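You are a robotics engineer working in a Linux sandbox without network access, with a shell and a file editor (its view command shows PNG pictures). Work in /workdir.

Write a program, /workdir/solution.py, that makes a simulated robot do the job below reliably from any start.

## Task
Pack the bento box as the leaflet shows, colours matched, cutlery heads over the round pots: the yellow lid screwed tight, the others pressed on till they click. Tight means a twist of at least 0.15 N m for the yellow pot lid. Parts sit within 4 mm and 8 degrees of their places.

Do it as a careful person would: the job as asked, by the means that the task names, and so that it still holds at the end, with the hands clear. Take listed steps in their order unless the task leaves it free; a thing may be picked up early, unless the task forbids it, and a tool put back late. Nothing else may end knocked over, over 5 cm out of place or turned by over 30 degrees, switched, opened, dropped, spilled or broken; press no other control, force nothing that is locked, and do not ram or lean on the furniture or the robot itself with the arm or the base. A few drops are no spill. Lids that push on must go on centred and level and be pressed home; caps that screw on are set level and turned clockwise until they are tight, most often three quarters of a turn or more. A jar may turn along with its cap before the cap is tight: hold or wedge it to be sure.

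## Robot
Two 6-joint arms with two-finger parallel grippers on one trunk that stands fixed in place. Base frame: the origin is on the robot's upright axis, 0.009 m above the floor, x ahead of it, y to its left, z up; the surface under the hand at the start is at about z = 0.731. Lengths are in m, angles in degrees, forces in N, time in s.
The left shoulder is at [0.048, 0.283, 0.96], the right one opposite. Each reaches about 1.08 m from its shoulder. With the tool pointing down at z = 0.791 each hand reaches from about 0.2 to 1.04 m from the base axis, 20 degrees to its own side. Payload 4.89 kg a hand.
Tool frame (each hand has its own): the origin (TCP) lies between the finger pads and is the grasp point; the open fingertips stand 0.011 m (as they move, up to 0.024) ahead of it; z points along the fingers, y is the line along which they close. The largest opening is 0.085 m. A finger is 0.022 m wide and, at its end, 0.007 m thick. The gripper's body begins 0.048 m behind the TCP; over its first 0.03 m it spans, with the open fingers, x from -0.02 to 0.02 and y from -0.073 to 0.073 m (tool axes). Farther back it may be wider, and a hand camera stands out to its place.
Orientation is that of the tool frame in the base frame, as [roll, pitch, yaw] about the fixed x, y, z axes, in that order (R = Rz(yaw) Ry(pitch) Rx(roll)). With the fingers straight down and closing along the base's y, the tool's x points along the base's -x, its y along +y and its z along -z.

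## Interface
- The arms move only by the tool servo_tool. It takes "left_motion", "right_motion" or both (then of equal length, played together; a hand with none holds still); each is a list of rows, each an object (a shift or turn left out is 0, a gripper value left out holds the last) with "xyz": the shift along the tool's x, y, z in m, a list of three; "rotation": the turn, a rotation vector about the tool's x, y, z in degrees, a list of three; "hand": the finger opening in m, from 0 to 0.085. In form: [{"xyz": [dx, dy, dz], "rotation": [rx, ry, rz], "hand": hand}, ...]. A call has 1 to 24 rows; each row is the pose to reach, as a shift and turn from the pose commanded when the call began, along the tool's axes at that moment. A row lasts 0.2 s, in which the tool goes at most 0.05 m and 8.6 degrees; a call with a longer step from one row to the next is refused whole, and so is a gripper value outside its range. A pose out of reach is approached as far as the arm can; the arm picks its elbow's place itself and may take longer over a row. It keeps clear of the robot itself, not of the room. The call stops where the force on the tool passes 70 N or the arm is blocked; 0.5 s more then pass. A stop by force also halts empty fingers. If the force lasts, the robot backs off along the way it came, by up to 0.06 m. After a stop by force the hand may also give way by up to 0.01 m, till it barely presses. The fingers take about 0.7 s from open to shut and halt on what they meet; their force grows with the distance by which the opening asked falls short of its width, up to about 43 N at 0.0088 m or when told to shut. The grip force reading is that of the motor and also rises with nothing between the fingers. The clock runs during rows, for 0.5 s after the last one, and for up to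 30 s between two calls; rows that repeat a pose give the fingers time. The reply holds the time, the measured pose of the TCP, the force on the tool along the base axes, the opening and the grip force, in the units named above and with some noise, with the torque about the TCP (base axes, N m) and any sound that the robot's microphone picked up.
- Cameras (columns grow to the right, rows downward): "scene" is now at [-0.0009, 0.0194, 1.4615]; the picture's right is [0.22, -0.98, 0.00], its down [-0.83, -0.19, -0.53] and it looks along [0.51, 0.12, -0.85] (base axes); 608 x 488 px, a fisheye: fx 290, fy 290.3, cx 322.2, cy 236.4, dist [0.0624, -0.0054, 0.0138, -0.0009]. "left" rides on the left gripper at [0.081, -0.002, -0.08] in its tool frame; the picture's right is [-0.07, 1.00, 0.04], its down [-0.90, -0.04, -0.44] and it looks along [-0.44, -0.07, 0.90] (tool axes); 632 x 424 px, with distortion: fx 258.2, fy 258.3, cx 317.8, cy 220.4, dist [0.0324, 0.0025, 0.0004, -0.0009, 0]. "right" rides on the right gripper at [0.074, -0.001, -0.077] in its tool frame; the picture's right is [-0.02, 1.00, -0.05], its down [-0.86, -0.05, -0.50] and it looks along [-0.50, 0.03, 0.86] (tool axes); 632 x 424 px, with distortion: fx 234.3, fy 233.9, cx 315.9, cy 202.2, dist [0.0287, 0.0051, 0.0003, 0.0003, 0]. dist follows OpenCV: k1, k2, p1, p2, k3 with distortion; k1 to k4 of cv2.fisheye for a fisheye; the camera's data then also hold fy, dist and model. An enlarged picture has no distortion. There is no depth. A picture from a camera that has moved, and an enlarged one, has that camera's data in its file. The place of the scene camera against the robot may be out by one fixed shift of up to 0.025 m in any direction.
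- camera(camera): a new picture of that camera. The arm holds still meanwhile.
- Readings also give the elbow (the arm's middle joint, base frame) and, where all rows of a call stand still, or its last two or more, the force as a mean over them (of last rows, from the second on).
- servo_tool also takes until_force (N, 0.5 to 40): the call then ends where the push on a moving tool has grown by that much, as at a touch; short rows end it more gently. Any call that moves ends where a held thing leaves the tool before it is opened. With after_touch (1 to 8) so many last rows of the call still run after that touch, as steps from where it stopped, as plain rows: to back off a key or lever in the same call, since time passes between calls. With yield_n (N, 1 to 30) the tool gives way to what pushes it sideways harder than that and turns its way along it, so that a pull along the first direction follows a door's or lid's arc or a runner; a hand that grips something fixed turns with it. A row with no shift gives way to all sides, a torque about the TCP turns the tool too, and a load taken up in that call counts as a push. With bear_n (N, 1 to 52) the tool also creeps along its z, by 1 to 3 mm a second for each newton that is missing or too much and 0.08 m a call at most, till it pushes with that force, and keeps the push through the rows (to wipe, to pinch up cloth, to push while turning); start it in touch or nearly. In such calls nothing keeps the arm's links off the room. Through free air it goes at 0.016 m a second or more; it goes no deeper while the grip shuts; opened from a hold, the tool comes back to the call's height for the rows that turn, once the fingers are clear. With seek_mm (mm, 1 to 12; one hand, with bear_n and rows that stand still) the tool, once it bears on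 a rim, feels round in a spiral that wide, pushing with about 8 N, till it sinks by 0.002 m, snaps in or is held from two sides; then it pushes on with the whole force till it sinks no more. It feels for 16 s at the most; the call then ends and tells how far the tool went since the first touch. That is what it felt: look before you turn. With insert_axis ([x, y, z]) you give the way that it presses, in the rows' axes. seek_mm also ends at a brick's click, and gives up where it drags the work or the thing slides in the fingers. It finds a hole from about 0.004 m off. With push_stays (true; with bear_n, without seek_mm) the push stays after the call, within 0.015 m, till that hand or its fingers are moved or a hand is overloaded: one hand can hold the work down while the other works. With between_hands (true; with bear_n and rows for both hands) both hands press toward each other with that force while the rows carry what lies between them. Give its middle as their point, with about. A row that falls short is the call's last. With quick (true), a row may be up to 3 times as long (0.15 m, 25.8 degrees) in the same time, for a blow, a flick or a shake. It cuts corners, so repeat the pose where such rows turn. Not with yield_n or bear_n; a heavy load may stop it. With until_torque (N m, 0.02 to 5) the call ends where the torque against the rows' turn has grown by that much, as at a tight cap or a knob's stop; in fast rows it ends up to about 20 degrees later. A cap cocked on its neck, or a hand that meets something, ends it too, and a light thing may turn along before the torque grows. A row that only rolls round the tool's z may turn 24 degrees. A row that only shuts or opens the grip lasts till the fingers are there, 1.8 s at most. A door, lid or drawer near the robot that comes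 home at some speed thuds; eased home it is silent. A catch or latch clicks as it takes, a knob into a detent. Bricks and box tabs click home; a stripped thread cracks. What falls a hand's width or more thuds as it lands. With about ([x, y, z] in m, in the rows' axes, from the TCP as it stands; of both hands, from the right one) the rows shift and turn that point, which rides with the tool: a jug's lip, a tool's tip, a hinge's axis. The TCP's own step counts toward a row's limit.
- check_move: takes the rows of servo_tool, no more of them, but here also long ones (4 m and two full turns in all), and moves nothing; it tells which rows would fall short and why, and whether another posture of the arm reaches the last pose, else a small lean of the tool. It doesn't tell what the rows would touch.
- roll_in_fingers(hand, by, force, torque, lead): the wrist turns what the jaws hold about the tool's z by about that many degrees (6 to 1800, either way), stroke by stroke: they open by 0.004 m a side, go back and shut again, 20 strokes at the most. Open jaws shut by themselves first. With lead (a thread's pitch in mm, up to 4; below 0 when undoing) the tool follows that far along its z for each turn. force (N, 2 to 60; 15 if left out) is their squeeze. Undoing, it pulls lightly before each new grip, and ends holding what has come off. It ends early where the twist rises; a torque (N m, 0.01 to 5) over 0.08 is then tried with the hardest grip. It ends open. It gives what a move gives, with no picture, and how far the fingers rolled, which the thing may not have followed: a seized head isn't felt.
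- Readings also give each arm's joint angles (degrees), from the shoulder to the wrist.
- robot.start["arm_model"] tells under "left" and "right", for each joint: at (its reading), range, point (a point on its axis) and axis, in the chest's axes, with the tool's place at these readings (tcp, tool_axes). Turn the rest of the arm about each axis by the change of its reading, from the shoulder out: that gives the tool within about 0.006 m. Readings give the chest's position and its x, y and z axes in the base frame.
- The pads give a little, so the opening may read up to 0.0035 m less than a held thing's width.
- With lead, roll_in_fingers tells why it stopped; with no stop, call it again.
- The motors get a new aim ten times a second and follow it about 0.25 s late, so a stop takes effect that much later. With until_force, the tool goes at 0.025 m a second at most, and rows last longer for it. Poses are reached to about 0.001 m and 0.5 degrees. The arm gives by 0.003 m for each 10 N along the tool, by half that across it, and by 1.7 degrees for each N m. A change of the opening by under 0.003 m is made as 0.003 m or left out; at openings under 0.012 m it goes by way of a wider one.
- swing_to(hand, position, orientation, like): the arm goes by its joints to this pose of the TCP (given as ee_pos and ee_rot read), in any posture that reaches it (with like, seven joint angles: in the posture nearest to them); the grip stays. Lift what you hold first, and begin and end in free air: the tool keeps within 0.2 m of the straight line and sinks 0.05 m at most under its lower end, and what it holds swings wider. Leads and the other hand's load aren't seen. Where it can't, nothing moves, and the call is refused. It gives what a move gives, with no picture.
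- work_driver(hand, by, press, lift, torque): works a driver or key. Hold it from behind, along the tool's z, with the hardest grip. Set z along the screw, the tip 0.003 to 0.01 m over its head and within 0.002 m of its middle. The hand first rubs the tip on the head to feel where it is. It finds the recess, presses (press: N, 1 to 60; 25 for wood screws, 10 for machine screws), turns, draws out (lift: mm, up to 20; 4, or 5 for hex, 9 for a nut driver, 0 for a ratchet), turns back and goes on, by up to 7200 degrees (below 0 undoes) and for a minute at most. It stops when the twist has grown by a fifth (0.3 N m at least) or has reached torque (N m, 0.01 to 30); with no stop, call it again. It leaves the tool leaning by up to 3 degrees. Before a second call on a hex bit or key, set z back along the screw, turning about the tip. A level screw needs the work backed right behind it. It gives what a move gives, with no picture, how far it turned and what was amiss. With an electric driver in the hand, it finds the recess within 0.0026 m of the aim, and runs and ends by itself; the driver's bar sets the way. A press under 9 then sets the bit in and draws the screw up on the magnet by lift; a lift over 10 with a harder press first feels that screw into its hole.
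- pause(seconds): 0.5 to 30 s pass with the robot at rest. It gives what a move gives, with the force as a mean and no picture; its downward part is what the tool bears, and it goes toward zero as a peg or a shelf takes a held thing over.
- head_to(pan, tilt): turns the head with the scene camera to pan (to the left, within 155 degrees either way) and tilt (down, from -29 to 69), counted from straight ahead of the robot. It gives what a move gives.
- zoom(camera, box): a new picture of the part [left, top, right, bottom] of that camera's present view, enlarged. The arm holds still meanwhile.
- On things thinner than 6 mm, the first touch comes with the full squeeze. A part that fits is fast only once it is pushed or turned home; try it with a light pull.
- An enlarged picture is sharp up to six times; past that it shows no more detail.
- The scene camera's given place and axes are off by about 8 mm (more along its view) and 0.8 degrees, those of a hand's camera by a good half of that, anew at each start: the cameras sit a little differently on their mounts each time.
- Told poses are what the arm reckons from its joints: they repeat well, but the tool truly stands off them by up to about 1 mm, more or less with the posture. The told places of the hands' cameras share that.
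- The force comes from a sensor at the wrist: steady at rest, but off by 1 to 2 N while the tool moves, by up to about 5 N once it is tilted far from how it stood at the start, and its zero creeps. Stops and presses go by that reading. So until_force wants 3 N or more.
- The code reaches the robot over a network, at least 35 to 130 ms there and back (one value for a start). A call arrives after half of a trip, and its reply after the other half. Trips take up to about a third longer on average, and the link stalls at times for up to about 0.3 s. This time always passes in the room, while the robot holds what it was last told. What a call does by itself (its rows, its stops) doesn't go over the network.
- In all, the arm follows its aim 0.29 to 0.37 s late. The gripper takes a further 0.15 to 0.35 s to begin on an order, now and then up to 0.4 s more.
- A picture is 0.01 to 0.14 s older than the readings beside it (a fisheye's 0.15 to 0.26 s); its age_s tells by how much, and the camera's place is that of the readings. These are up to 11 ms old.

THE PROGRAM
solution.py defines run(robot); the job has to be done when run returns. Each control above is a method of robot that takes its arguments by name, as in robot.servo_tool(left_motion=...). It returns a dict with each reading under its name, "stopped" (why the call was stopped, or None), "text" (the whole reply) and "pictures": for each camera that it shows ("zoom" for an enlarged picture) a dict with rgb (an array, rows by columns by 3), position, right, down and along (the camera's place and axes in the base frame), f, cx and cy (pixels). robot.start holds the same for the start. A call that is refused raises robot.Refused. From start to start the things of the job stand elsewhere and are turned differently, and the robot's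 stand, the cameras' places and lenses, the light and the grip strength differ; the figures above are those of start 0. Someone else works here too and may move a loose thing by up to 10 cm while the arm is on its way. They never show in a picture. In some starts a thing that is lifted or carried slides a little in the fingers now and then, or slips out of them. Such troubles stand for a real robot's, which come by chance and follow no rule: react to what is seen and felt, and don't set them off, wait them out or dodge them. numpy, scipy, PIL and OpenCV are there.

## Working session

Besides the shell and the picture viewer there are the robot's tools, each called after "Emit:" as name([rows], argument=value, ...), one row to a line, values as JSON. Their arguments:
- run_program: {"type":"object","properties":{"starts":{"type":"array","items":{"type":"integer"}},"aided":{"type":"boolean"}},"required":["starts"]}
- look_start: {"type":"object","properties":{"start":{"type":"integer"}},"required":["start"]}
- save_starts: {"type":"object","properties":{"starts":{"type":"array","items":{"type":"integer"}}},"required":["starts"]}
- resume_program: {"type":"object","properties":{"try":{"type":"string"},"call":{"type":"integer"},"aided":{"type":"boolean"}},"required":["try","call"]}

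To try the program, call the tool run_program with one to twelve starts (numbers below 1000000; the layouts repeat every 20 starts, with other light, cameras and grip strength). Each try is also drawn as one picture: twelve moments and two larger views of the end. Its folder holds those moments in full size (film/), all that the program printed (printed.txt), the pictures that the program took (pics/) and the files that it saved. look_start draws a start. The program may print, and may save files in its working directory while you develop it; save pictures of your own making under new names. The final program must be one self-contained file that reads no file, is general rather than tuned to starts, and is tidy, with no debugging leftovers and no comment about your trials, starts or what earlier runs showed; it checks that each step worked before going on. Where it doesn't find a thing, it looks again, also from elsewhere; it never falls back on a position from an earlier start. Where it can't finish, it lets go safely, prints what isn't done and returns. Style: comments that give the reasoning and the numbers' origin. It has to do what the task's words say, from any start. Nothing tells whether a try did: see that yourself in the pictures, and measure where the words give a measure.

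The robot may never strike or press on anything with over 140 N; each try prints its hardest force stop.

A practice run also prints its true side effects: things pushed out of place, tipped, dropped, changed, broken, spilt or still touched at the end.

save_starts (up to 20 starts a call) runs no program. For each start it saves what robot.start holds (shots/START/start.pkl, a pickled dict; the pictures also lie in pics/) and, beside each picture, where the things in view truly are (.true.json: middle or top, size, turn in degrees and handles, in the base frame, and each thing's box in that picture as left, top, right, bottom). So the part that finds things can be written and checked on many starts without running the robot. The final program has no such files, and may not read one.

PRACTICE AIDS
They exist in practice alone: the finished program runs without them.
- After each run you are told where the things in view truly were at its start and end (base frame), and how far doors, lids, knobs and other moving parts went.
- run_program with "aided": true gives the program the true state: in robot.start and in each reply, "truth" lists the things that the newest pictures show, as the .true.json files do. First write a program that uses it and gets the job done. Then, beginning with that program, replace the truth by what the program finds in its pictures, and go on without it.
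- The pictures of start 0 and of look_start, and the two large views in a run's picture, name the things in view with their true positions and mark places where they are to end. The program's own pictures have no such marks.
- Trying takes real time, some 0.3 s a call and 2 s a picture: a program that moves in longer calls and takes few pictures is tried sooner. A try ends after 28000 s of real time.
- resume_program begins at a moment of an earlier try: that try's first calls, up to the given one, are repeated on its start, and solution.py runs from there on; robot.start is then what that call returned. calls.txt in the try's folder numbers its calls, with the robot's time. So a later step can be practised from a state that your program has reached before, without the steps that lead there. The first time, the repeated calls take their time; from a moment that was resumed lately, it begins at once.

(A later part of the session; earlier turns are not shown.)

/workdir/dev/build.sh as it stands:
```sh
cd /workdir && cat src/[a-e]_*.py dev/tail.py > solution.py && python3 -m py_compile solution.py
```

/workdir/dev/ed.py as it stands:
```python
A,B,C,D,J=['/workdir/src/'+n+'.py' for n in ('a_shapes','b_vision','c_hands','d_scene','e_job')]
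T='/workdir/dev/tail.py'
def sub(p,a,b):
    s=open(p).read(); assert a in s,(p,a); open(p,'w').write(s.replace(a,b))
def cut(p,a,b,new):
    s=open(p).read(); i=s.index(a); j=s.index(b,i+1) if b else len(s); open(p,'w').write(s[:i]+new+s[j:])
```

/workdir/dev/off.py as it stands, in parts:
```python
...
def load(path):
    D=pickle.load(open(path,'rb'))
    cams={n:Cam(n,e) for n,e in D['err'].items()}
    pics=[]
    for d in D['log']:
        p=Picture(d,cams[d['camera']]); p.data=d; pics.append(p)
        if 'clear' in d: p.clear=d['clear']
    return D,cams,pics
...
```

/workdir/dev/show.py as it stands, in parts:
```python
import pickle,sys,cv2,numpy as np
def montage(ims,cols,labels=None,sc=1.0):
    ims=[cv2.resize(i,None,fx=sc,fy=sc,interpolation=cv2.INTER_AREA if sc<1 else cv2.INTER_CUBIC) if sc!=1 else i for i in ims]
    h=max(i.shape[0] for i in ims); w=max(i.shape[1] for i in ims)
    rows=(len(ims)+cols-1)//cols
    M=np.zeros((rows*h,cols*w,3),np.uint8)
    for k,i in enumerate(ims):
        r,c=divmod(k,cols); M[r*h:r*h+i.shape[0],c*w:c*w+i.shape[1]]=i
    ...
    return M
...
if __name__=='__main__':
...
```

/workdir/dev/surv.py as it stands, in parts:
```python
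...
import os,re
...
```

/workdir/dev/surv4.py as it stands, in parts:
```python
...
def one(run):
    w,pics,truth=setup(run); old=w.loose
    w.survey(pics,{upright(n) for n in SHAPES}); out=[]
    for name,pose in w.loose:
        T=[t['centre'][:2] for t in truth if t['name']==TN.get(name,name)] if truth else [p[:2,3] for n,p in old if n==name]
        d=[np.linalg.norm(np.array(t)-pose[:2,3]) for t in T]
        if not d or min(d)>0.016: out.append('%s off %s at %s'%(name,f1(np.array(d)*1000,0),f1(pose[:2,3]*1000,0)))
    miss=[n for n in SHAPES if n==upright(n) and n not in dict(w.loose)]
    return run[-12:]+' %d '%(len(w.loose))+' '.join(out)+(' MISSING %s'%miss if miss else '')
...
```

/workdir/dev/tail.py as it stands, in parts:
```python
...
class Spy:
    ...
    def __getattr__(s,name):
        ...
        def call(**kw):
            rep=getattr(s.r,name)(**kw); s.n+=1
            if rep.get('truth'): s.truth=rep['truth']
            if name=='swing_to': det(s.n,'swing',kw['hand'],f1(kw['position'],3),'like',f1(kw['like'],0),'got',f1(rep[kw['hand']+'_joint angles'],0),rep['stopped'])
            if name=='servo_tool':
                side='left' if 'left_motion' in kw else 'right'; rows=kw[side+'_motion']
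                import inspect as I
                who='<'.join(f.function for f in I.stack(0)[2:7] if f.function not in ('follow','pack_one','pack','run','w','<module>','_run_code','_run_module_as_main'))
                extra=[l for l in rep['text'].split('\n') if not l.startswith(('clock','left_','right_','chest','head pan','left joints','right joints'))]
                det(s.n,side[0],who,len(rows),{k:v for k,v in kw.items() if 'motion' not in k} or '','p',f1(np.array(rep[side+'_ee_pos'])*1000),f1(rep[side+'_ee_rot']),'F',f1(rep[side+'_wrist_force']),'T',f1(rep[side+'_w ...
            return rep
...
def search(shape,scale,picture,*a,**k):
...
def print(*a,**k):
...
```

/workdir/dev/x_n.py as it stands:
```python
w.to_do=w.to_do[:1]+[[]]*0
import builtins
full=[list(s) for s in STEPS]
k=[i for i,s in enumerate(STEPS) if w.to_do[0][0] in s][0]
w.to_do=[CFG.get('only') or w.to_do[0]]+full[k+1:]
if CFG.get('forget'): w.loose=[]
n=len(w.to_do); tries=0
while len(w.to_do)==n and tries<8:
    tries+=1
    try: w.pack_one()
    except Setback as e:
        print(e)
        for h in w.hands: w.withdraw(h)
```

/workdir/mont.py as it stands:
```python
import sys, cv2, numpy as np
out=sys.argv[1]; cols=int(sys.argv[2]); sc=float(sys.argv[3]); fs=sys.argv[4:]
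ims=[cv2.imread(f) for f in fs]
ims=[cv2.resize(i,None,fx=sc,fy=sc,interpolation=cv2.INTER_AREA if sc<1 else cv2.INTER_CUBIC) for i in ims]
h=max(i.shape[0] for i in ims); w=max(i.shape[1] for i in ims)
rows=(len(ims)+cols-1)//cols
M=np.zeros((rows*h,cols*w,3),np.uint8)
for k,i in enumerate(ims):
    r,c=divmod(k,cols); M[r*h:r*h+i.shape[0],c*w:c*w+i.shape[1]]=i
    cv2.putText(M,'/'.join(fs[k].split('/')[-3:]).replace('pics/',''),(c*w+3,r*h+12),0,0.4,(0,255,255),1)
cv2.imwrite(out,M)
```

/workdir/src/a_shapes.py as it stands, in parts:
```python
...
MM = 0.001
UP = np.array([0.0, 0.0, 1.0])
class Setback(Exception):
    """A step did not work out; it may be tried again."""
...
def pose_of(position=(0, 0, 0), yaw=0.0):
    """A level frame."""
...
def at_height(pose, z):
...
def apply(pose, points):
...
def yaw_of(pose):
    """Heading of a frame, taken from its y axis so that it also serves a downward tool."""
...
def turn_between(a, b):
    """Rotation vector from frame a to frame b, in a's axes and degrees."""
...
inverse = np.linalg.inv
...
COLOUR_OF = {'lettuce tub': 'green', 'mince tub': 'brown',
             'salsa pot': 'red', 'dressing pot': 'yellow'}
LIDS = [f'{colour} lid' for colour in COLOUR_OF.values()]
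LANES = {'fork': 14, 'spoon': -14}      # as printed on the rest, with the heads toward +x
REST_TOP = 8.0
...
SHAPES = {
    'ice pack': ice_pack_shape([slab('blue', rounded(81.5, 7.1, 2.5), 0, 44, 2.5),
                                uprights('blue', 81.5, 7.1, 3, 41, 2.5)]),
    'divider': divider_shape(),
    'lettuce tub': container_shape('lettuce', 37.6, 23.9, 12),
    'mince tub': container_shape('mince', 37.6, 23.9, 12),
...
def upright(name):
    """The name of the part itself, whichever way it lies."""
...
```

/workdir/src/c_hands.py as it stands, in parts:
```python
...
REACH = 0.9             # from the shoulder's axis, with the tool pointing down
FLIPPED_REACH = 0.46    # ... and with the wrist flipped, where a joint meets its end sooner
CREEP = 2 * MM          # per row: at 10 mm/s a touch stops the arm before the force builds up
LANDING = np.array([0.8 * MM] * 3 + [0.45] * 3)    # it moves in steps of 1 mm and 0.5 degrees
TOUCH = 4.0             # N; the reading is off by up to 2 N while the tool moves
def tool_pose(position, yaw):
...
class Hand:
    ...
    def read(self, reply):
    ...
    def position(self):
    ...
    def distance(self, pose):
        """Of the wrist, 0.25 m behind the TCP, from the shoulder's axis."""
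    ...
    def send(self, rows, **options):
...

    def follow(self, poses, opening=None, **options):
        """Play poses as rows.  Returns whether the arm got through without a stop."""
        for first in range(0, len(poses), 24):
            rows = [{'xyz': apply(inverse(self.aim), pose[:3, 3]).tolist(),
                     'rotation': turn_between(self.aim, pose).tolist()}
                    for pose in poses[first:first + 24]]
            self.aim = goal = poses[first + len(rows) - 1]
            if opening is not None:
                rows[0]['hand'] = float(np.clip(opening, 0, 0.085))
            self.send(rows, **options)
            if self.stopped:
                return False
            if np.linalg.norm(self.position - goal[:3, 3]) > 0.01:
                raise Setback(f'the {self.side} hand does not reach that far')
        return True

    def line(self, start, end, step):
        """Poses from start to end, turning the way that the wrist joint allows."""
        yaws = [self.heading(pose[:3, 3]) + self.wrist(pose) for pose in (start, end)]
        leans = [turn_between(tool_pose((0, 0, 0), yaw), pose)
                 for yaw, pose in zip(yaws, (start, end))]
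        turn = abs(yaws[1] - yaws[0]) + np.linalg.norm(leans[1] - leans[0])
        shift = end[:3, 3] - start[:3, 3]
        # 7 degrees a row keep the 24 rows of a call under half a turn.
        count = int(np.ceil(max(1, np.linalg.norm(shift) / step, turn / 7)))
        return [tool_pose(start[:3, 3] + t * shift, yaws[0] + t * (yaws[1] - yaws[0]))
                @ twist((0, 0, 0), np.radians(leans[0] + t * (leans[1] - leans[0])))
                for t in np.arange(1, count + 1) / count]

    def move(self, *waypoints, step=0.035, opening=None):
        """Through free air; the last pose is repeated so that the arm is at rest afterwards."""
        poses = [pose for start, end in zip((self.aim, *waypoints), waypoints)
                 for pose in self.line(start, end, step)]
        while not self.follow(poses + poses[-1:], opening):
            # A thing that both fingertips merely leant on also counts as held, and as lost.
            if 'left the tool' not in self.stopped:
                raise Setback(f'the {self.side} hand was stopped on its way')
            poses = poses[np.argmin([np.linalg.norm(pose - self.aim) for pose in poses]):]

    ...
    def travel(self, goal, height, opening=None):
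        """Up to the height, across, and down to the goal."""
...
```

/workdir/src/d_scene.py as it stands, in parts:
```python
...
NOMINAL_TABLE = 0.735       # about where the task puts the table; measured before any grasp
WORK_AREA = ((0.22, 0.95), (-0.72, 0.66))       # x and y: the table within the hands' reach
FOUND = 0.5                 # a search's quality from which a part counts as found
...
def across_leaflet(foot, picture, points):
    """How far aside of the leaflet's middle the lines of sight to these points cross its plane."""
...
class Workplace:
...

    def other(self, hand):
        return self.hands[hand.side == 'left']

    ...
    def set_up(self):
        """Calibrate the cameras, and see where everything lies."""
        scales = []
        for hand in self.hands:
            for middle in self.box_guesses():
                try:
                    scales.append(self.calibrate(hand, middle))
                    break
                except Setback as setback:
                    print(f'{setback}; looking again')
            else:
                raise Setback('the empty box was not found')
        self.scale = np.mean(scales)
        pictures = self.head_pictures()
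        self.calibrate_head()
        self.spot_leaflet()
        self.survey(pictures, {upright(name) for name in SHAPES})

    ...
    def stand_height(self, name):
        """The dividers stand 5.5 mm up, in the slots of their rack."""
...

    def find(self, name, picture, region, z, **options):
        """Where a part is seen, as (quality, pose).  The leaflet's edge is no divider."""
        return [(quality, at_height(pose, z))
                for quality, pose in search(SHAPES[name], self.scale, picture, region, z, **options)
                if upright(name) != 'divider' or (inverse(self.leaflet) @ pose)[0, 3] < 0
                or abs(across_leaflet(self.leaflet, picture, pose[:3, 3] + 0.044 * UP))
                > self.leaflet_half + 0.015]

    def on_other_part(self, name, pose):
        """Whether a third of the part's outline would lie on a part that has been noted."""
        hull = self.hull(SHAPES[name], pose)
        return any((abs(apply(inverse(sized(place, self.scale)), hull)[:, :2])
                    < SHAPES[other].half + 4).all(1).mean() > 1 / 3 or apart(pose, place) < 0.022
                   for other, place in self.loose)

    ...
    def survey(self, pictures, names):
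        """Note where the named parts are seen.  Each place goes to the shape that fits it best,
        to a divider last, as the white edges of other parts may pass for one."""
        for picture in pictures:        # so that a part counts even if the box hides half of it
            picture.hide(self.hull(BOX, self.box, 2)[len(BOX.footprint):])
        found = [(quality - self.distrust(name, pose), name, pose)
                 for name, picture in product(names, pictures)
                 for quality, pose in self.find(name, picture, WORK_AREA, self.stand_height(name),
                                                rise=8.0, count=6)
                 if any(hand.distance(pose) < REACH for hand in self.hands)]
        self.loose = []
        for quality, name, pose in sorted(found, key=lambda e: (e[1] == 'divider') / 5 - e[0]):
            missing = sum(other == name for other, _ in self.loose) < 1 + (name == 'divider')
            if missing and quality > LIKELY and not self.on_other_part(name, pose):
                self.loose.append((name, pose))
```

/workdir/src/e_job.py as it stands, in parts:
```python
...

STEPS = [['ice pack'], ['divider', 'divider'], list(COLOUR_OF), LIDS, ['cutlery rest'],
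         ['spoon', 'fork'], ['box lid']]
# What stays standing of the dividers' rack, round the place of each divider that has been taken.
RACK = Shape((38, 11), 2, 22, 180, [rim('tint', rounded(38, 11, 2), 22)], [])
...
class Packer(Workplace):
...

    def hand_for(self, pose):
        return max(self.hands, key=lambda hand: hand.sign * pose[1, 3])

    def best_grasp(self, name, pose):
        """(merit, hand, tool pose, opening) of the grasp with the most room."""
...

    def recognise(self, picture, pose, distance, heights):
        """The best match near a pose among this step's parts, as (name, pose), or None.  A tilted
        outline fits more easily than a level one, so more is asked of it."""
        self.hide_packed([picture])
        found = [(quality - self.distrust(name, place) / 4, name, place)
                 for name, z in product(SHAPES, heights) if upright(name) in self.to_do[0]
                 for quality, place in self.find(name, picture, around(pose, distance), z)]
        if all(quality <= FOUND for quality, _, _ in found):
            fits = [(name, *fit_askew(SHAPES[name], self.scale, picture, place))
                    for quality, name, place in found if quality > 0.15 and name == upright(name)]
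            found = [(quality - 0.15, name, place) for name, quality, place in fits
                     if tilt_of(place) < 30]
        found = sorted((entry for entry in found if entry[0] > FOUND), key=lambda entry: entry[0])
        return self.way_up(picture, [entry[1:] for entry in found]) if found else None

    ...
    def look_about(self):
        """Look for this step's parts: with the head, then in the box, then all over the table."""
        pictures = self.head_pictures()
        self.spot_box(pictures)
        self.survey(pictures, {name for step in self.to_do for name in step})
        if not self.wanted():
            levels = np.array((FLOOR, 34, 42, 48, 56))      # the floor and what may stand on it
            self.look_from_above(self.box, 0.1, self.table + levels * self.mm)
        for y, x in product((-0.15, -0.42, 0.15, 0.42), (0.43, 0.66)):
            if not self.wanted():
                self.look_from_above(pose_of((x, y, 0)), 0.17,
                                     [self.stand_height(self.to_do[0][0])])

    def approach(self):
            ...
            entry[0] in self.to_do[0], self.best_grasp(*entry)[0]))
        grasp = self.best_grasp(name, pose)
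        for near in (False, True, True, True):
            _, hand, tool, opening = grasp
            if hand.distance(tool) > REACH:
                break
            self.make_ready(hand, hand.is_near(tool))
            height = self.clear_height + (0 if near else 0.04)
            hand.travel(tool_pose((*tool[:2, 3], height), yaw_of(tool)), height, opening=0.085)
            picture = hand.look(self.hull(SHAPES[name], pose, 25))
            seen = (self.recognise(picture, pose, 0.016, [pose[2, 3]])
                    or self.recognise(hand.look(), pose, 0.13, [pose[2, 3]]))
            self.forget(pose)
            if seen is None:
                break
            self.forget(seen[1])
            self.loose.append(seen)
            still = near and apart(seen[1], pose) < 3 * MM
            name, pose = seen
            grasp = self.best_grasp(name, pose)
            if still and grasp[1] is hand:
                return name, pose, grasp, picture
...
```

```bash
cd /workdir && ls runs/058_start158/dbg/*.jpg | tr '\n' ' '; grep -n "search\|askew\|approach d\|state" runs/058_start158/detail.txt | head -30 | cut -c1-150; python3 mont.py /tmp/m.png 2 1.0 runs/058_start158/dbg/137.jpg runs/058_start158/dbg/138.jpg runs/058_start158/dbg/10[0-2].jpg
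```

```text
runs/058_start158/dbg/083.jpg runs/058_start158/dbg/085.jpg runs/058_start158/dbg/088.jpg runs/058_start158/dbg/101.jpg runs/058_start158/dbg/102.jpg runs/058_start158/dbg/103.jpg runs/058_start158/dbg/105.jpg runs/058_start158/dbg/107.jpg runs/058_start158/dbg/110.jpg runs/058_start158/dbg/116.jpg runs/058_start158/dbg/117.jpg runs/058_start158/dbg/124.jpg runs/058_start158/dbg/130.jpg runs/058_start158/dbg/132.jpg runs/058_start158/dbg/137.jpg runs/058_start158/dbg/138.jpg runs/058_start158/dbg/147.jpg runs/058_start158/dbg/148.jpg 3:    83 search divider [0.84 0.67 0.62 0.49 0.36] [368.9 -160.4 745.9] 88.4
5:    85 search divider [0.75 0.75 0.75 0.73 0.73 0.47] [368.8 -164.8 745.9] 88.4
6:== approach divider [368.9 -160.6 745.9] 88.4 merit 8.1 room 33.0
23:==== state 99
26:    105 search divider [1.00 1.00 1.00 0.72 0.50 0.36] [425.1 -144.8 745.2] 88.8
28:    107 search divider [1.00 1.00 1.00 0.76 0.49 0.31] [424.9 -144.9 744.8] 88.9
29:== approach divider [424.9 -144.7 745.9] 88.9 merit 8.1 room 29.9
66:==== state 132 left [['divider']] cpu 46
71:    137 search divider [0.44 0.44 0.33 0.33 0.21 0.11] [233.0 -305.9 745.9] 109.1
72:    137 search flat divider [0.32 0.18 0.18 0.09 0.08 0.04] [242.1 -305.3 746.4] 3.0
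73:    137 askew divider 0.57 [231.6 -304.6 750.0] tilt 5
74:    137 askew divider 0.61 [261.4 -296.3 757.2] tilt 26
75:    138 search divider [0.58 0.58 0.58 0.57 0.54 0.47] [205.1 -399.4 745.8] 43.0
76:    138 search flat divider [0.39 0.37 0.34 0.30 0.23 0.19] [214.0 -437.6 746.2] 0.8
```

View /tmp/m.png

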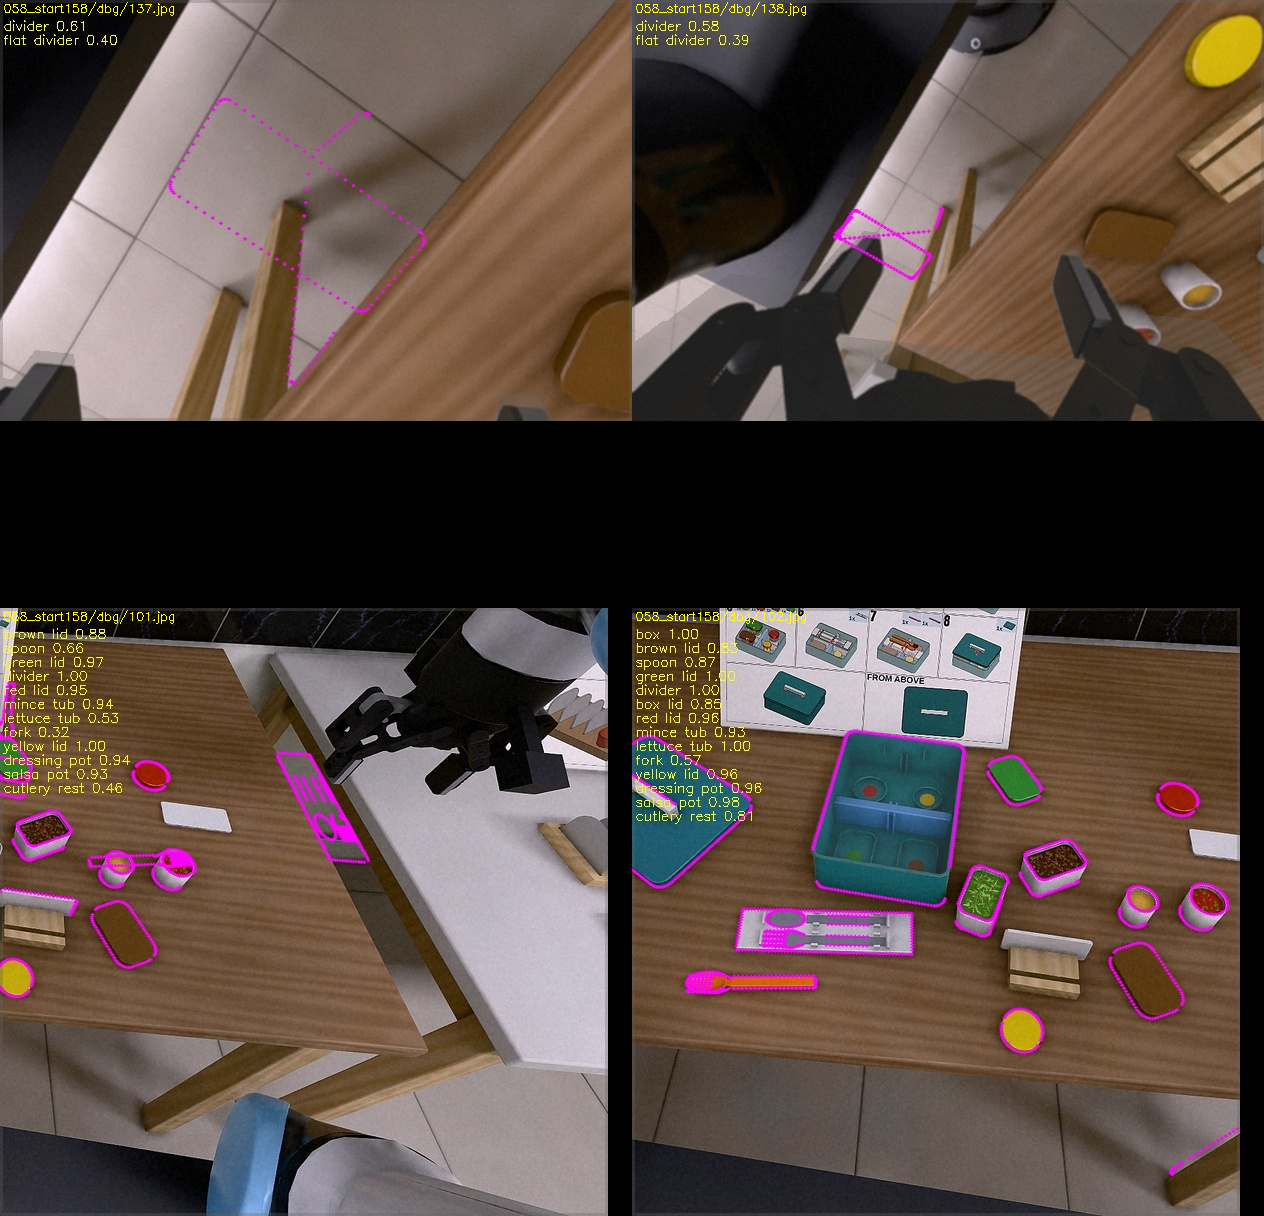

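```bash
cd /workdir && python3 - <<'EOF'
exec(open('/workdir/dev/off.py').read())
import re
R=[]
for f in sorted(glob.glob('runs/0[2-5]*/detail.txt')):
    L=open(f).read()
    for m in re.finditer(r'== approach ([a-z ]+) \[(\S+) (\S+) (\S+)\]',L):
        x,y=float(m[2]),float(m[3]); R.append((x,np.hypot(x-60,abs(y)-420),y,m[1],f[5:-11]))
print(len(R))
for r in sorted(R)[:8]: print(r)
for r in sorted(R,key=lambda r:r[1])[:5]: print(r)
S=pickle.load(open('runs/058_start158/state/99.pkl','rb')); print(S['start']['arm_model']['right']['point'][0])
q=[]
for f in sorted(glob.glob('runs/0[3-5]*/detail.txt')):
    L=open(f).read()
    for m in re.finditer(r'search divider \[(\S+) .*\n(?:.*\n){0,3}== approach divider',L): q.append(float(m[1].strip(']')))
print(len(q),np.percentile(q,(0,1,5,25,50)))
EOF
```

```text
1195
(263.7, np.float64(290.275610411898), -213.2, 'mince tub', '033_start10')
(263.8, np.float64(290.4170277377), -213.1, 'mince tub', '048_start130')
(273.2, np.float64(361.3075282913435), 128.3, 'spoon', '048_start130')
(273.3, np.float64(361.3665452141357), 128.3, 'spoon', '033_start10')
(277.9, np.float64(221.9297636640926), 462.1, 'fork', '033_start11')
(278.0, np.float64(221.9149611900919), 461.5, 'fork', '036_start11')
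(278.4, np.float64(222.2892709961504), 461.4, 'fork', '048_start131')
(298.5, np.float64(409.4363076230539), 87.2, 'ice pack', '049_start158')
(278.0, np.float64(221.9149611900919), 461.5, 'fork', '036_start11')
(277.9, np.float64(221.9297636640926), 462.1, 'fork', '033_start11')
(278.4, np.float64(222.2892709961504), 461.4, 'fork', '048_start131')
(318.0, np.float64(258.18987199346145), 410.1, 'fork', '041_start38')
(319.1, np.float64(259.27410206189126), 410.5, 'fork', '038_start18')
[0.06, -0.42, 0.0]
93 [0.67   0.6884 0.798  1.     1.    ]
```

```bash
cd /workdir && cat > /tmp/e8.py <<'EOF'
exec(open('/workdir/dev/ed.py').read())
cut(C,"    def follow(self","    def line(self",'''    def play(self, poses, opening=None, **options):
        """Up to 24 poses as the rows of one call."""
        rows = [{'xyz': apply(inverse(self.aim), pose[:3, 3]).tolist(),
                 'rotation': turn_between(self.aim, pose).tolist()} for pose in poses]
        if opening is not None:
            rows[0]['hand'] = float(np.clip(opening, 0, 0.085))
        self.aim = poses[-1]
        self.send(rows, **options)

    def progress(self, poses):
        """The index of the pose that the hand has got to."""
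        return np.argmin([np.linalg.norm(pose - self.aim) for pose in poses])

    def follow(self, poses, opening=None, **options):
        """Returns whether the arm got through the poses without a stop."""
        for first in range(0, len(poses), 24):
            way = [self.aim] + poses[first:first + 24]
            self.play(way[1:], opening, **options)
            if self.stopped:
                return False
            if np.linalg.norm(self.position - way[-1][:3, 3]) > 0.01:
                # Up against the robot's body, only the way back is sure to be free.
                self.play(self.line(self.aim, way[max(self.progress(way) - 3, 0)], 0.02)[:24])
                raise Setback(f'the {self.side} hand does not reach that far')
        return True

''')
sub(C,"poses = poses[np.argmin([np.linalg.norm(pose - self.aim) for pose in poses]):]","poses = poses[self.progress(poses):]")
sub(C,'''FLIPPED_REACH = 0.46    # ... and with the wrist flipped, where a joint meets its end sooner
''','''FLIPPED_REACH = 0.46    # ... and with the wrist flipped, where a joint meets its end sooner
TOO_NEAR = 0.19         # ... and within which the arm would meet the robot's body
''')
steps='''STEPS = [['ice pack'], ['divider', 'divider'], list(COLOUR_OF), LIDS, ['cutlery rest'],
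         ['spoon', 'fork'], ['box lid']]
'''
sub(J,steps,'')
sub(A,"LANES = {'fork'",steps+"LANES = {'fork'")
sub(D,"self.survey(pictures, {upright(name) for name in SHAPES})","self.survey(pictures, sum(STEPS, []))")
cut(D,"    def find(self, name","    def on_other_part",'''    def find(self, name, picture, region, z, **options):
        """Where a part is seen within a hand's reach, as (quality, pose)."""
        def on_leaflet(pose):       # whose edge may pass for a divider
            aside = across_leaflet(self.leaflet, picture, pose[:3, 3] + 0.044 * UP)
            behind = (inverse(self.leaflet) @ pose)[0, 3] > 0
            return behind and abs(aside) < self.leaflet_half + 0.015

        return [(quality, at_height(pose, z))
                for quality, pose in search(SHAPES[name], self.scale, picture, region, z, **options)
                if TOO_NEAR < self.hand_for(pose).distance(pose) < REACH
                and not (upright(name) == 'divider' and on_leaflet(pose))]

''')
hf='''    def hand_for(self, pose):
        return max(self.hands, key=lambda hand: hand.sign * pose[1, 3])

'''
sub(J,hf,'')
sub(D,"    def other(self, hand):",hf+"    def other(self, hand):")
sub(D,'''                 for name, picture in product(names, pictures)
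                 for quality, pose in self.find(name, picture, WORK_AREA, self.stand_height(name),
                                                rise=8.0, count=6)
                 if any(hand.distance(pose) < REACH for hand in self.hands)]
''','''                 for name, picture in product(set(names), pictures)
                 for quality, pose in self.find(name, picture, WORK_AREA, self.stand_height(name),
                                                rise=8.0, count=6)]
''')
sub(D,'''            missing = sum(other == name for other, _ in self.loose) < 1 + (name == 'divider')
''','''            noted = [upright(other) for other, _ in self.loose]
            missing = noted.count(upright(name)) < names.count(upright(name))
''')
sub(J,'''        self.survey(pictures, {name for step in self.to_do for name in step})
''','''        lying = [name for name in self.ways() if name != upright(name)]
        self.survey(pictures, sum(self.to_do, lying))
''')
sub(J,'''                 for name, z in product(SHAPES, heights) if upright(name) in self.to_do[0]
''','''                 for name, z in product(self.ways(), heights)
''')
sub(J,'''    def recognise(self''','''    def ways(self):
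        """The names of this step's parts, for each way that they may lie."""
        return [name for name in SHAPES if upright(name) in self.to_do[0]]

    def recognise(self''')
sub(J,'''            hand.travel(tool_pose((*tool[:2, 3], height), yaw_of(tool)), height, opening=0.085)
''','''            try:
                hand.travel(tool_pose((*tool[:2, 3], height), yaw_of(tool)), height, opening=0.085)
            except Setback:
                self.failed_grasps.append(tool)
                break
''')
sub('/workdir/dev/surv4.py',"{upright(n) for n in SHAPES}","sum(STEPS,[])")
EOF
python3 /tmp/e8.py; sh dev/build.sh; echo '{"state":"/workdir/runs/058_start158/state/132.pkl","exec":"/workdir/dev/x_n.py"}' > dev/cfg.json
```

```text
(no output)
```

Emit:
resume_program(try="058_start158", call=132)

```text
start 158: the program ran to its end; ended at 357 s after 33 calls; force stops 0; side effects: none; picture: runs/059_start158/film.png
truly, at the start (base frame, m): bento box middle [0.584, 0.051, 0.776], turned -3.0 degrees; ice pack middle [0.299, 0.088, 0.762], turned 175.0 degrees; divider middle [0.369, -0.16, 0.762], turned 88.0 degrees; divider middle [0.425, -0.145, 0.767], turned 89.0 degrees; lettuce tub middle [0.477, -0.071, 0.759], turned -16.0 degrees; mince tub middle [0.537, -0.16, 0.759], turned -61.0 degrees; salsa pot middle [0.505, -0.339, 0.759], turned 162.0 degrees; dressing pot middle [0.495, -0.26, 0.759], turned -136.0 degrees; travel fork middle [0.318, 0.411, 0.745], turned 99.0 degrees; travel spoon middle [0.343, 0.185, 0.745], turned 98.0 degrees; cutlery rest middle [0.418, 0.112, 0.747], turned 96.0 degrees; green tub lid middle [0.694, -0.116, 0.746], turned -150.0 degrees; brown tub lid middle [0.409, -0.263, 0.746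], turned -154.0 degrees; red pot lid middle [0.691, -0.347, 0.746], turned 36.0 degrees; yellow pot lid middle [0.33, -0.119, 0.746], turned -92.0 degrees; bento lid middle [0.576, 0.387, 0.758], turned 61.0 degrees
truly, at the end (base frame, m): bento box middle [0.585, 0.051, 0.776], turned -3.0 degrees; ice pack middle [0.585, 0.052, 0.766], turned 177.0 degrees; divider middle [0.618, -0.401, 0.743], turned 88.0 degrees; divider middle [0.641, 0.048, 0.766], turned -3.0 degrees; lettuce tub middle [0.477, -0.071, 0.759], turned -16.0 degrees; mince tub middle [0.537, -0.16, 0.759], turned -61.0 degrees; salsa pot middle [0.505, -0.339, 0.759], turned 162.0 degrees; dressing pot middle [0.495, -0.26, 0.759], turned -136.0 degrees; travel fork middle [0.318, 0.411, 0.745], turned 99.0 degrees; travel spoon middle [0.343, 0.185, 0.745], turned 98.0 degrees; cutlery rest middle [0.418, 0.112, 0.747], turned 96.0 degrees; green tub lid middle [0.694, -0.116, 0.746], turned -150.0 degrees; brown tub lid middle [0.409, -0.263, 0.746], turned -154.0 degrees; red pot lid middle [0.691, -0.347, 0.746], turned 36.0 degrees; yellow pot lid middle [0.33, -0.119, 0.746], turned -92.0 degrees; bento lid middle [0.576, 0.387, 0.758], turned 61.0 degrees
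the divider is not where it was seen
the right hand does not reach that far
the right hand does not reach that far
the right hand does not reach that far
the right hand does not reach that far
the right hand does not reach that far
the right hand does not reach that far
the right hand does not reach that far
gave up: the right hand does not reach that far
left: [['divider'], ['lettuce tub', 'mince tub', 'salsa pot', 'dressing pot'], ['green lid', 'brown lid', 'red lid', 'yellow lid'], ['cutlery rest'], ['spoon', 'fork'], ['box lid']] calls 165 cpu 5
```

```bash
cd /workdir && head -24 runs/059_start158/detail.txt | cut -c1-400; cat dev/ik2.py | head -40
```

```text
134 r send<play<move<travel 21  p [360.0 -419.8 923.4] [-179.9 0.1 153.3] F [-0.4 0.3 0.5] T [-0.04 -0.02 0.01] w 84.7/0 
135 swing right [0.360 -0.420 0.924] like [-26 -25 0 142 -63 -90 0] got [-27 6 0 118 -56 -90 -0] None
136 r send<play<move<travel 24  p [242.7 -302.2 893.7] [179.8 0.1 123.1] F [0.7 -0.6 -0.1] T [0.09 0.12 0.00] w 84.7/0 
137 r send<play<move<travel 1  p [242.7 -302.2 893.7] [179.9 0.0 123.0] F [0.5 -0.4 0.0] T [0.07 0.09 -0.01] w 84.7/0 
    138 search divider [0.35 0.35 0.23 0.21 0.20 0.18] [234.9 -306.5 745.9] 107.5
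    139 search divider [0.90 0.90 0.88 0.58 0.58 0.31] [272.3 -305.8 746.1] 94.1
    139 search flat divider [0.30 0.28 0.27 0.27 0.26 0.24] [186.1 -420.1 746.0] 90.0
140 r send<play<move<travel 8  p [272.9 -305.5 853.8] [-179.9 0.0 94.2] F [-0.4 -0.1 0.4] T [0.01 -0.03 0.01] w 84.7/0 
    141 search divider [0.37 0.33 0.27 0.27 0.26 0.07] [257.4 -292.9 746.1] 123.8
    142 search divider [0.53 0.50 0.49 0.41 0.38 0.35] [192.4 -274.1 745.9] 89.9
    142 search flat divider [0.32 0.32 0.30 0.26 0.26 0.23] [191.8 -278.9 746.0] 89.9
143 r send<play<move<travel 24  p [204.3 -278.6 853.7] [180.0 -0.2 -63.0] F [0.2 -0.6 0.3] T [0.08 0.04 0.01] w 84.7/0 
144 r send<play<move<travel 6  p [202.8 -278.8 853.9] [180.0 -0.2 -65.4] F [0.7 -0.9 -0.1] T [0.13 0.12 0.01] w 84.7/0 right hand out of reach, approached as far as the arm can: row 1 (row 1: the arm would meet the robot's body; short by 0.002 m and 4.0 degrees)
145 r send<play<move<travel 1  p [205.1 -278.4 853.9] [179.9 -0.2 -62.8] F [0.1 -0.2 0.6] T [0.02 0.03 0.01] w 84.7/0 
!!!! 145 the divider is not where it was seen
146 r send<play<move<withdraw 5  p [204.6 -278.6 868.6] [-180.0 -0.2 -62.8] F [-0.3 -0.4 0.2] T [0.06 0.00 0.00] w 84.7/0 
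147 r send<play<move<rise 2  p [204.6 -278.4 878.0] [-180.0 -0.2 -62.8] F [0.4 0.1 0.0] T [-0.02 0.07 -0.02] w 84.7/0 
148 r send<play<move<travel 11  p [204.5 -278.4 877.9] [-180.0 -0.2 -62.8] F [0.5 -0.3 0.0] T [0.02 0.09 -0.02] w 84.7/0 right hand out of reach, approached as far as the arm can: row 1 (row 1: the arm would meet the robot's body; short by 0.023 m and 0.0 degrees)
149 r send<play<move<travel 1  p [204.5 -278.7 879.0] [-180.0 -0.2 -62.8] F [0.4 0.1 0.7] T [-0.03 0.07 -0.01] w 84.7/0 
!!!! 149 the right hand does not reach that far
150 r send<play<move<travel 11  p [204.5 -278.5 883.1] [-180.0 -0.2 -62.8] F [0.1 0.0 0.3] T [0.00 0.03 0.00] w 84.7/0 right hand out of reach, approached as far as the arm can: row 1 (row 1: the arm would meet the robot's body; short by 0.018 m and 0.0 degrees)
151 r send<play<move<travel 1  p [205.5 -278.4 879.0] [-180.0 -0.2 -62.8] F [0.0 -0.3 0.0] T [0.04 0.00 0.01] w 84.7/0 
!!!! 151 the right hand does not reach that far
152 r send<play<move<travel 10  p [205.5 -278.3 887.5] [-180.0 -0.2 -62.8] F [0.4 0.5 -0.2] T [-0.05 0.08 -0.01] w 84.7/0 right hand out of reach, approached as far as the arm can: row 1 (row 1: the arm would meet the robot's body; short by 0.014 m and 0.0 degrees)
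exec(open('/workdir/dev/off.py').read())
S=pickle.load(open('/workdir/runs/049_start158/state/318.pkl','rb'))
M=S['start']['arm_model']
0 and print({k:v for k,v in M['left'].items() if k in('at','range','point')})
def fk(side,q,pts=False):
    m=M[side]; T=np.eye(4); P=[]
    for a,at,p,ax in zip(q,m['at'],m['point'],m['axis']):
        P.append(apply(T,p))
        T=T@pivoted(p,np.array(ax)*(a-at))
    E=pose_of(m['tcp']); E[:3,:3]=np.array(m['tool_axes']).T
    C=pose_of((0,0,.96))
    return (C@T@E, apply(C,np.array(P))) if pts else C@T@E
def ik(side,q,goal):
    idx=[0,1,3,4,5,6]
    def f(x):
        qq=q.copy(); qq[idx]=x; T=fk(side,qq)
        return np.r_[(T-goal)[:3,3]*300,turn_between(T,goal)]
    r=least_squares(f,q[idx]); q=q.copy(); q[idx]=r.x; return q
class R: start=S['start']

def sim(h,name,goal):
    q=h.joints.astype(float); a=tool_pose((0.45,0.3*h.sign,1.0),0); q=ik(h.side,q,a)
    Q=[]
    for p in h.line(a,backed(goal,.08),.035)+h.line(backed(goal,.08),goal,.035):
        q=ik(h.side,q,p); Q.append(q)
    Q=np.array(Q)
    print(h.side,name,'cam',f1(goal[:3,0]),'z',f1(goal[:3,2]),'end',f1(q,0),'min',f1(Q.min(0)[4:],0),'max',f1(Q.max(0)[3:],0),'step',f1(abs(np.diff(Q,axis=0)).max(0)[4:],0),'w1',f1(fk(h.side,q,1)[1][4],2))
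g,t=Hand(R,'left'),Hand(R,'right')

for x,yaw,tilt in ((0.52,25,20),):
  offer=pose_of((x,0,1.02),-yaw*g.sign)@pivoted((0,0,0),(-(90+tilt)*g.sign,0,0))@tool_pose((0,0,0),20*g.sign)
  sim(g,'offer',offer)
  for turn in (0,90,-90): sim(t,turn,offer@pivoted((0,0,0.02),(180,0,0))@pose_of(yaw=turn))
  for turn in (0,): sim(t,'div',offer@pivoted((0,0,0.02),(-90,0,0))@pose_of(yaw=turn))
```

```bash
cd /workdir && cat > /tmp/e9.py <<'EOF'
exec(open('/workdir/dev/ed.py').read())
cut(C,"    def progress(self","    def line(self",'''    def follow(self, poses, opening=None, **options):
        """Returns whether the arm got through the poses without a stop."""
        for stretch in (poses[k:k + 24] for k in range(0, len(poses), 24)):
            self.play(stretch, opening, **options)
            if self.stopped:
                return False
            if np.linalg.norm(self.position - stretch[-1][:3, 3]) > 0.01:
                if self.position[0] < 0.32:     # up against the robot's body, only ahead is free
                    self.play(self.line(self.aim, pose_of((0.04, 0, 0)) @ self.aim, 5 * MM),
                              until_force=TOUCH)
                raise Setback(f'the {self.side} hand does not reach that far')
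        return True

''')
sub(C,"poses = poses[self.progress(poses):]","poses = poses[np.argmin([np.linalg.norm(pose - self.aim) for pose in poses]):]")
sub(C,'''TOO_NEAR = 0.19         # ... and within which the arm would meet the robot's body
''','')
sub(D,"if TOO_NEAR < self.hand_for(pose).distance(pose) < REACH","if pose[0, 3] > WORK_AREA[0][0] and self.hand_for(pose).distance(pose) < REACH")
sub(D,"WORK_AREA = ((0.22, 0.95)","WORK_AREA = ((0.23, 0.95)")
sub(T,"not in ('follow',","not in ('follow','play','send',")
sub(T,"I.stack(0)[2:7]","I.stack(0)[2:8]")
EOF
python3 /tmp/e9.py; sh dev/build.sh
```

```text
(no output)
```

Emit:
resume_program(try="058_start158", call=132)

```text
start 158: the program ran to its end; ended at 506 s after 78 calls; force stops 0; side effects: none; picture: runs/060_start158/film.png
truly, at the start (base frame, m): bento box middle [0.584, 0.051, 0.776], turned -3.0 degrees; ice pack middle [0.299, 0.088, 0.762], turned 175.0 degrees; divider middle [0.369, -0.16, 0.762], turned 88.0 degrees; divider middle [0.425, -0.145, 0.767], turned 89.0 degrees; lettuce tub middle [0.477, -0.071, 0.759], turned -16.0 degrees; mince tub middle [0.537, -0.16, 0.759], turned -61.0 degrees; salsa pot middle [0.505, -0.339, 0.759], turned 162.0 degrees; dressing pot middle [0.495, -0.26, 0.759], turned -136.0 degrees; travel fork middle [0.318, 0.411, 0.745], turned 99.0 degrees; travel spoon middle [0.343, 0.185, 0.745], turned 98.0 degrees; cutlery rest middle [0.418, 0.112, 0.747], turned 96.0 degrees; green tub lid middle [0.694, -0.116, 0.746], turned -150.0 degrees; brown tub lid middle [0.409, -0.263, 0.746], turned -154.0 degrees; red pot lid middle [0.691, -0.347, 0.746], turned 36.0 degrees; yellow pot lid middle [0.33, -0.119, 0.746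], turned -92.0 degrees; bento lid middle [0.576, 0.387, 0.758], turned 61.0 degrees
truly, at the end (base frame, m): bento box middle [0.585, 0.051, 0.776], turned -3.0 degrees; ice pack middle [0.585, 0.052, 0.766], turned 177.0 degrees; divider middle [0.528, 0.055, 0.766], turned -2.0 degrees; divider middle [0.641, 0.048, 0.766], turned -3.0 degrees; lettuce tub middle [0.477, -0.071, 0.759], turned -16.0 degrees; mince tub middle [0.537, -0.16, 0.759], turned -61.0 degrees; salsa pot middle [0.505, -0.339, 0.759], turned 162.0 degrees; dressing pot middle [0.495, -0.26, 0.759], turned -136.0 degrees; travel fork middle [0.318, 0.411, 0.745], turned 99.0 degrees; travel spoon middle [0.343, 0.185, 0.745], turned 98.0 degrees; cutlery rest middle [0.418, 0.112, 0.747], turned 96.0 degrees; green tub lid middle [0.694, -0.116, 0.746], turned -150.0 degrees; brown tub lid middle [0.409, -0.263, 0.746], turned -154.0 degrees; red pot lid middle [0.691, -0.347, 0.746], turned 36.0 degrees; yellow pot lid middle [0.33, -0.119, 0.746], turned -92.0 degrees; bento lid middle [0.576, 0.387, 0.758], turned 61.0 degrees
the divider is not where it was seen
the divider has to be set down for another grasp
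left: [['lettuce tub', 'mince tub', 'salsa pot', 'dressing pot'], ['green lid', 'brown lid', 'red lid', 'yellow lid'], ['cutlery rest'], ['spoon', 'fork'], ['box lid']] calls 210 cpu 48
```

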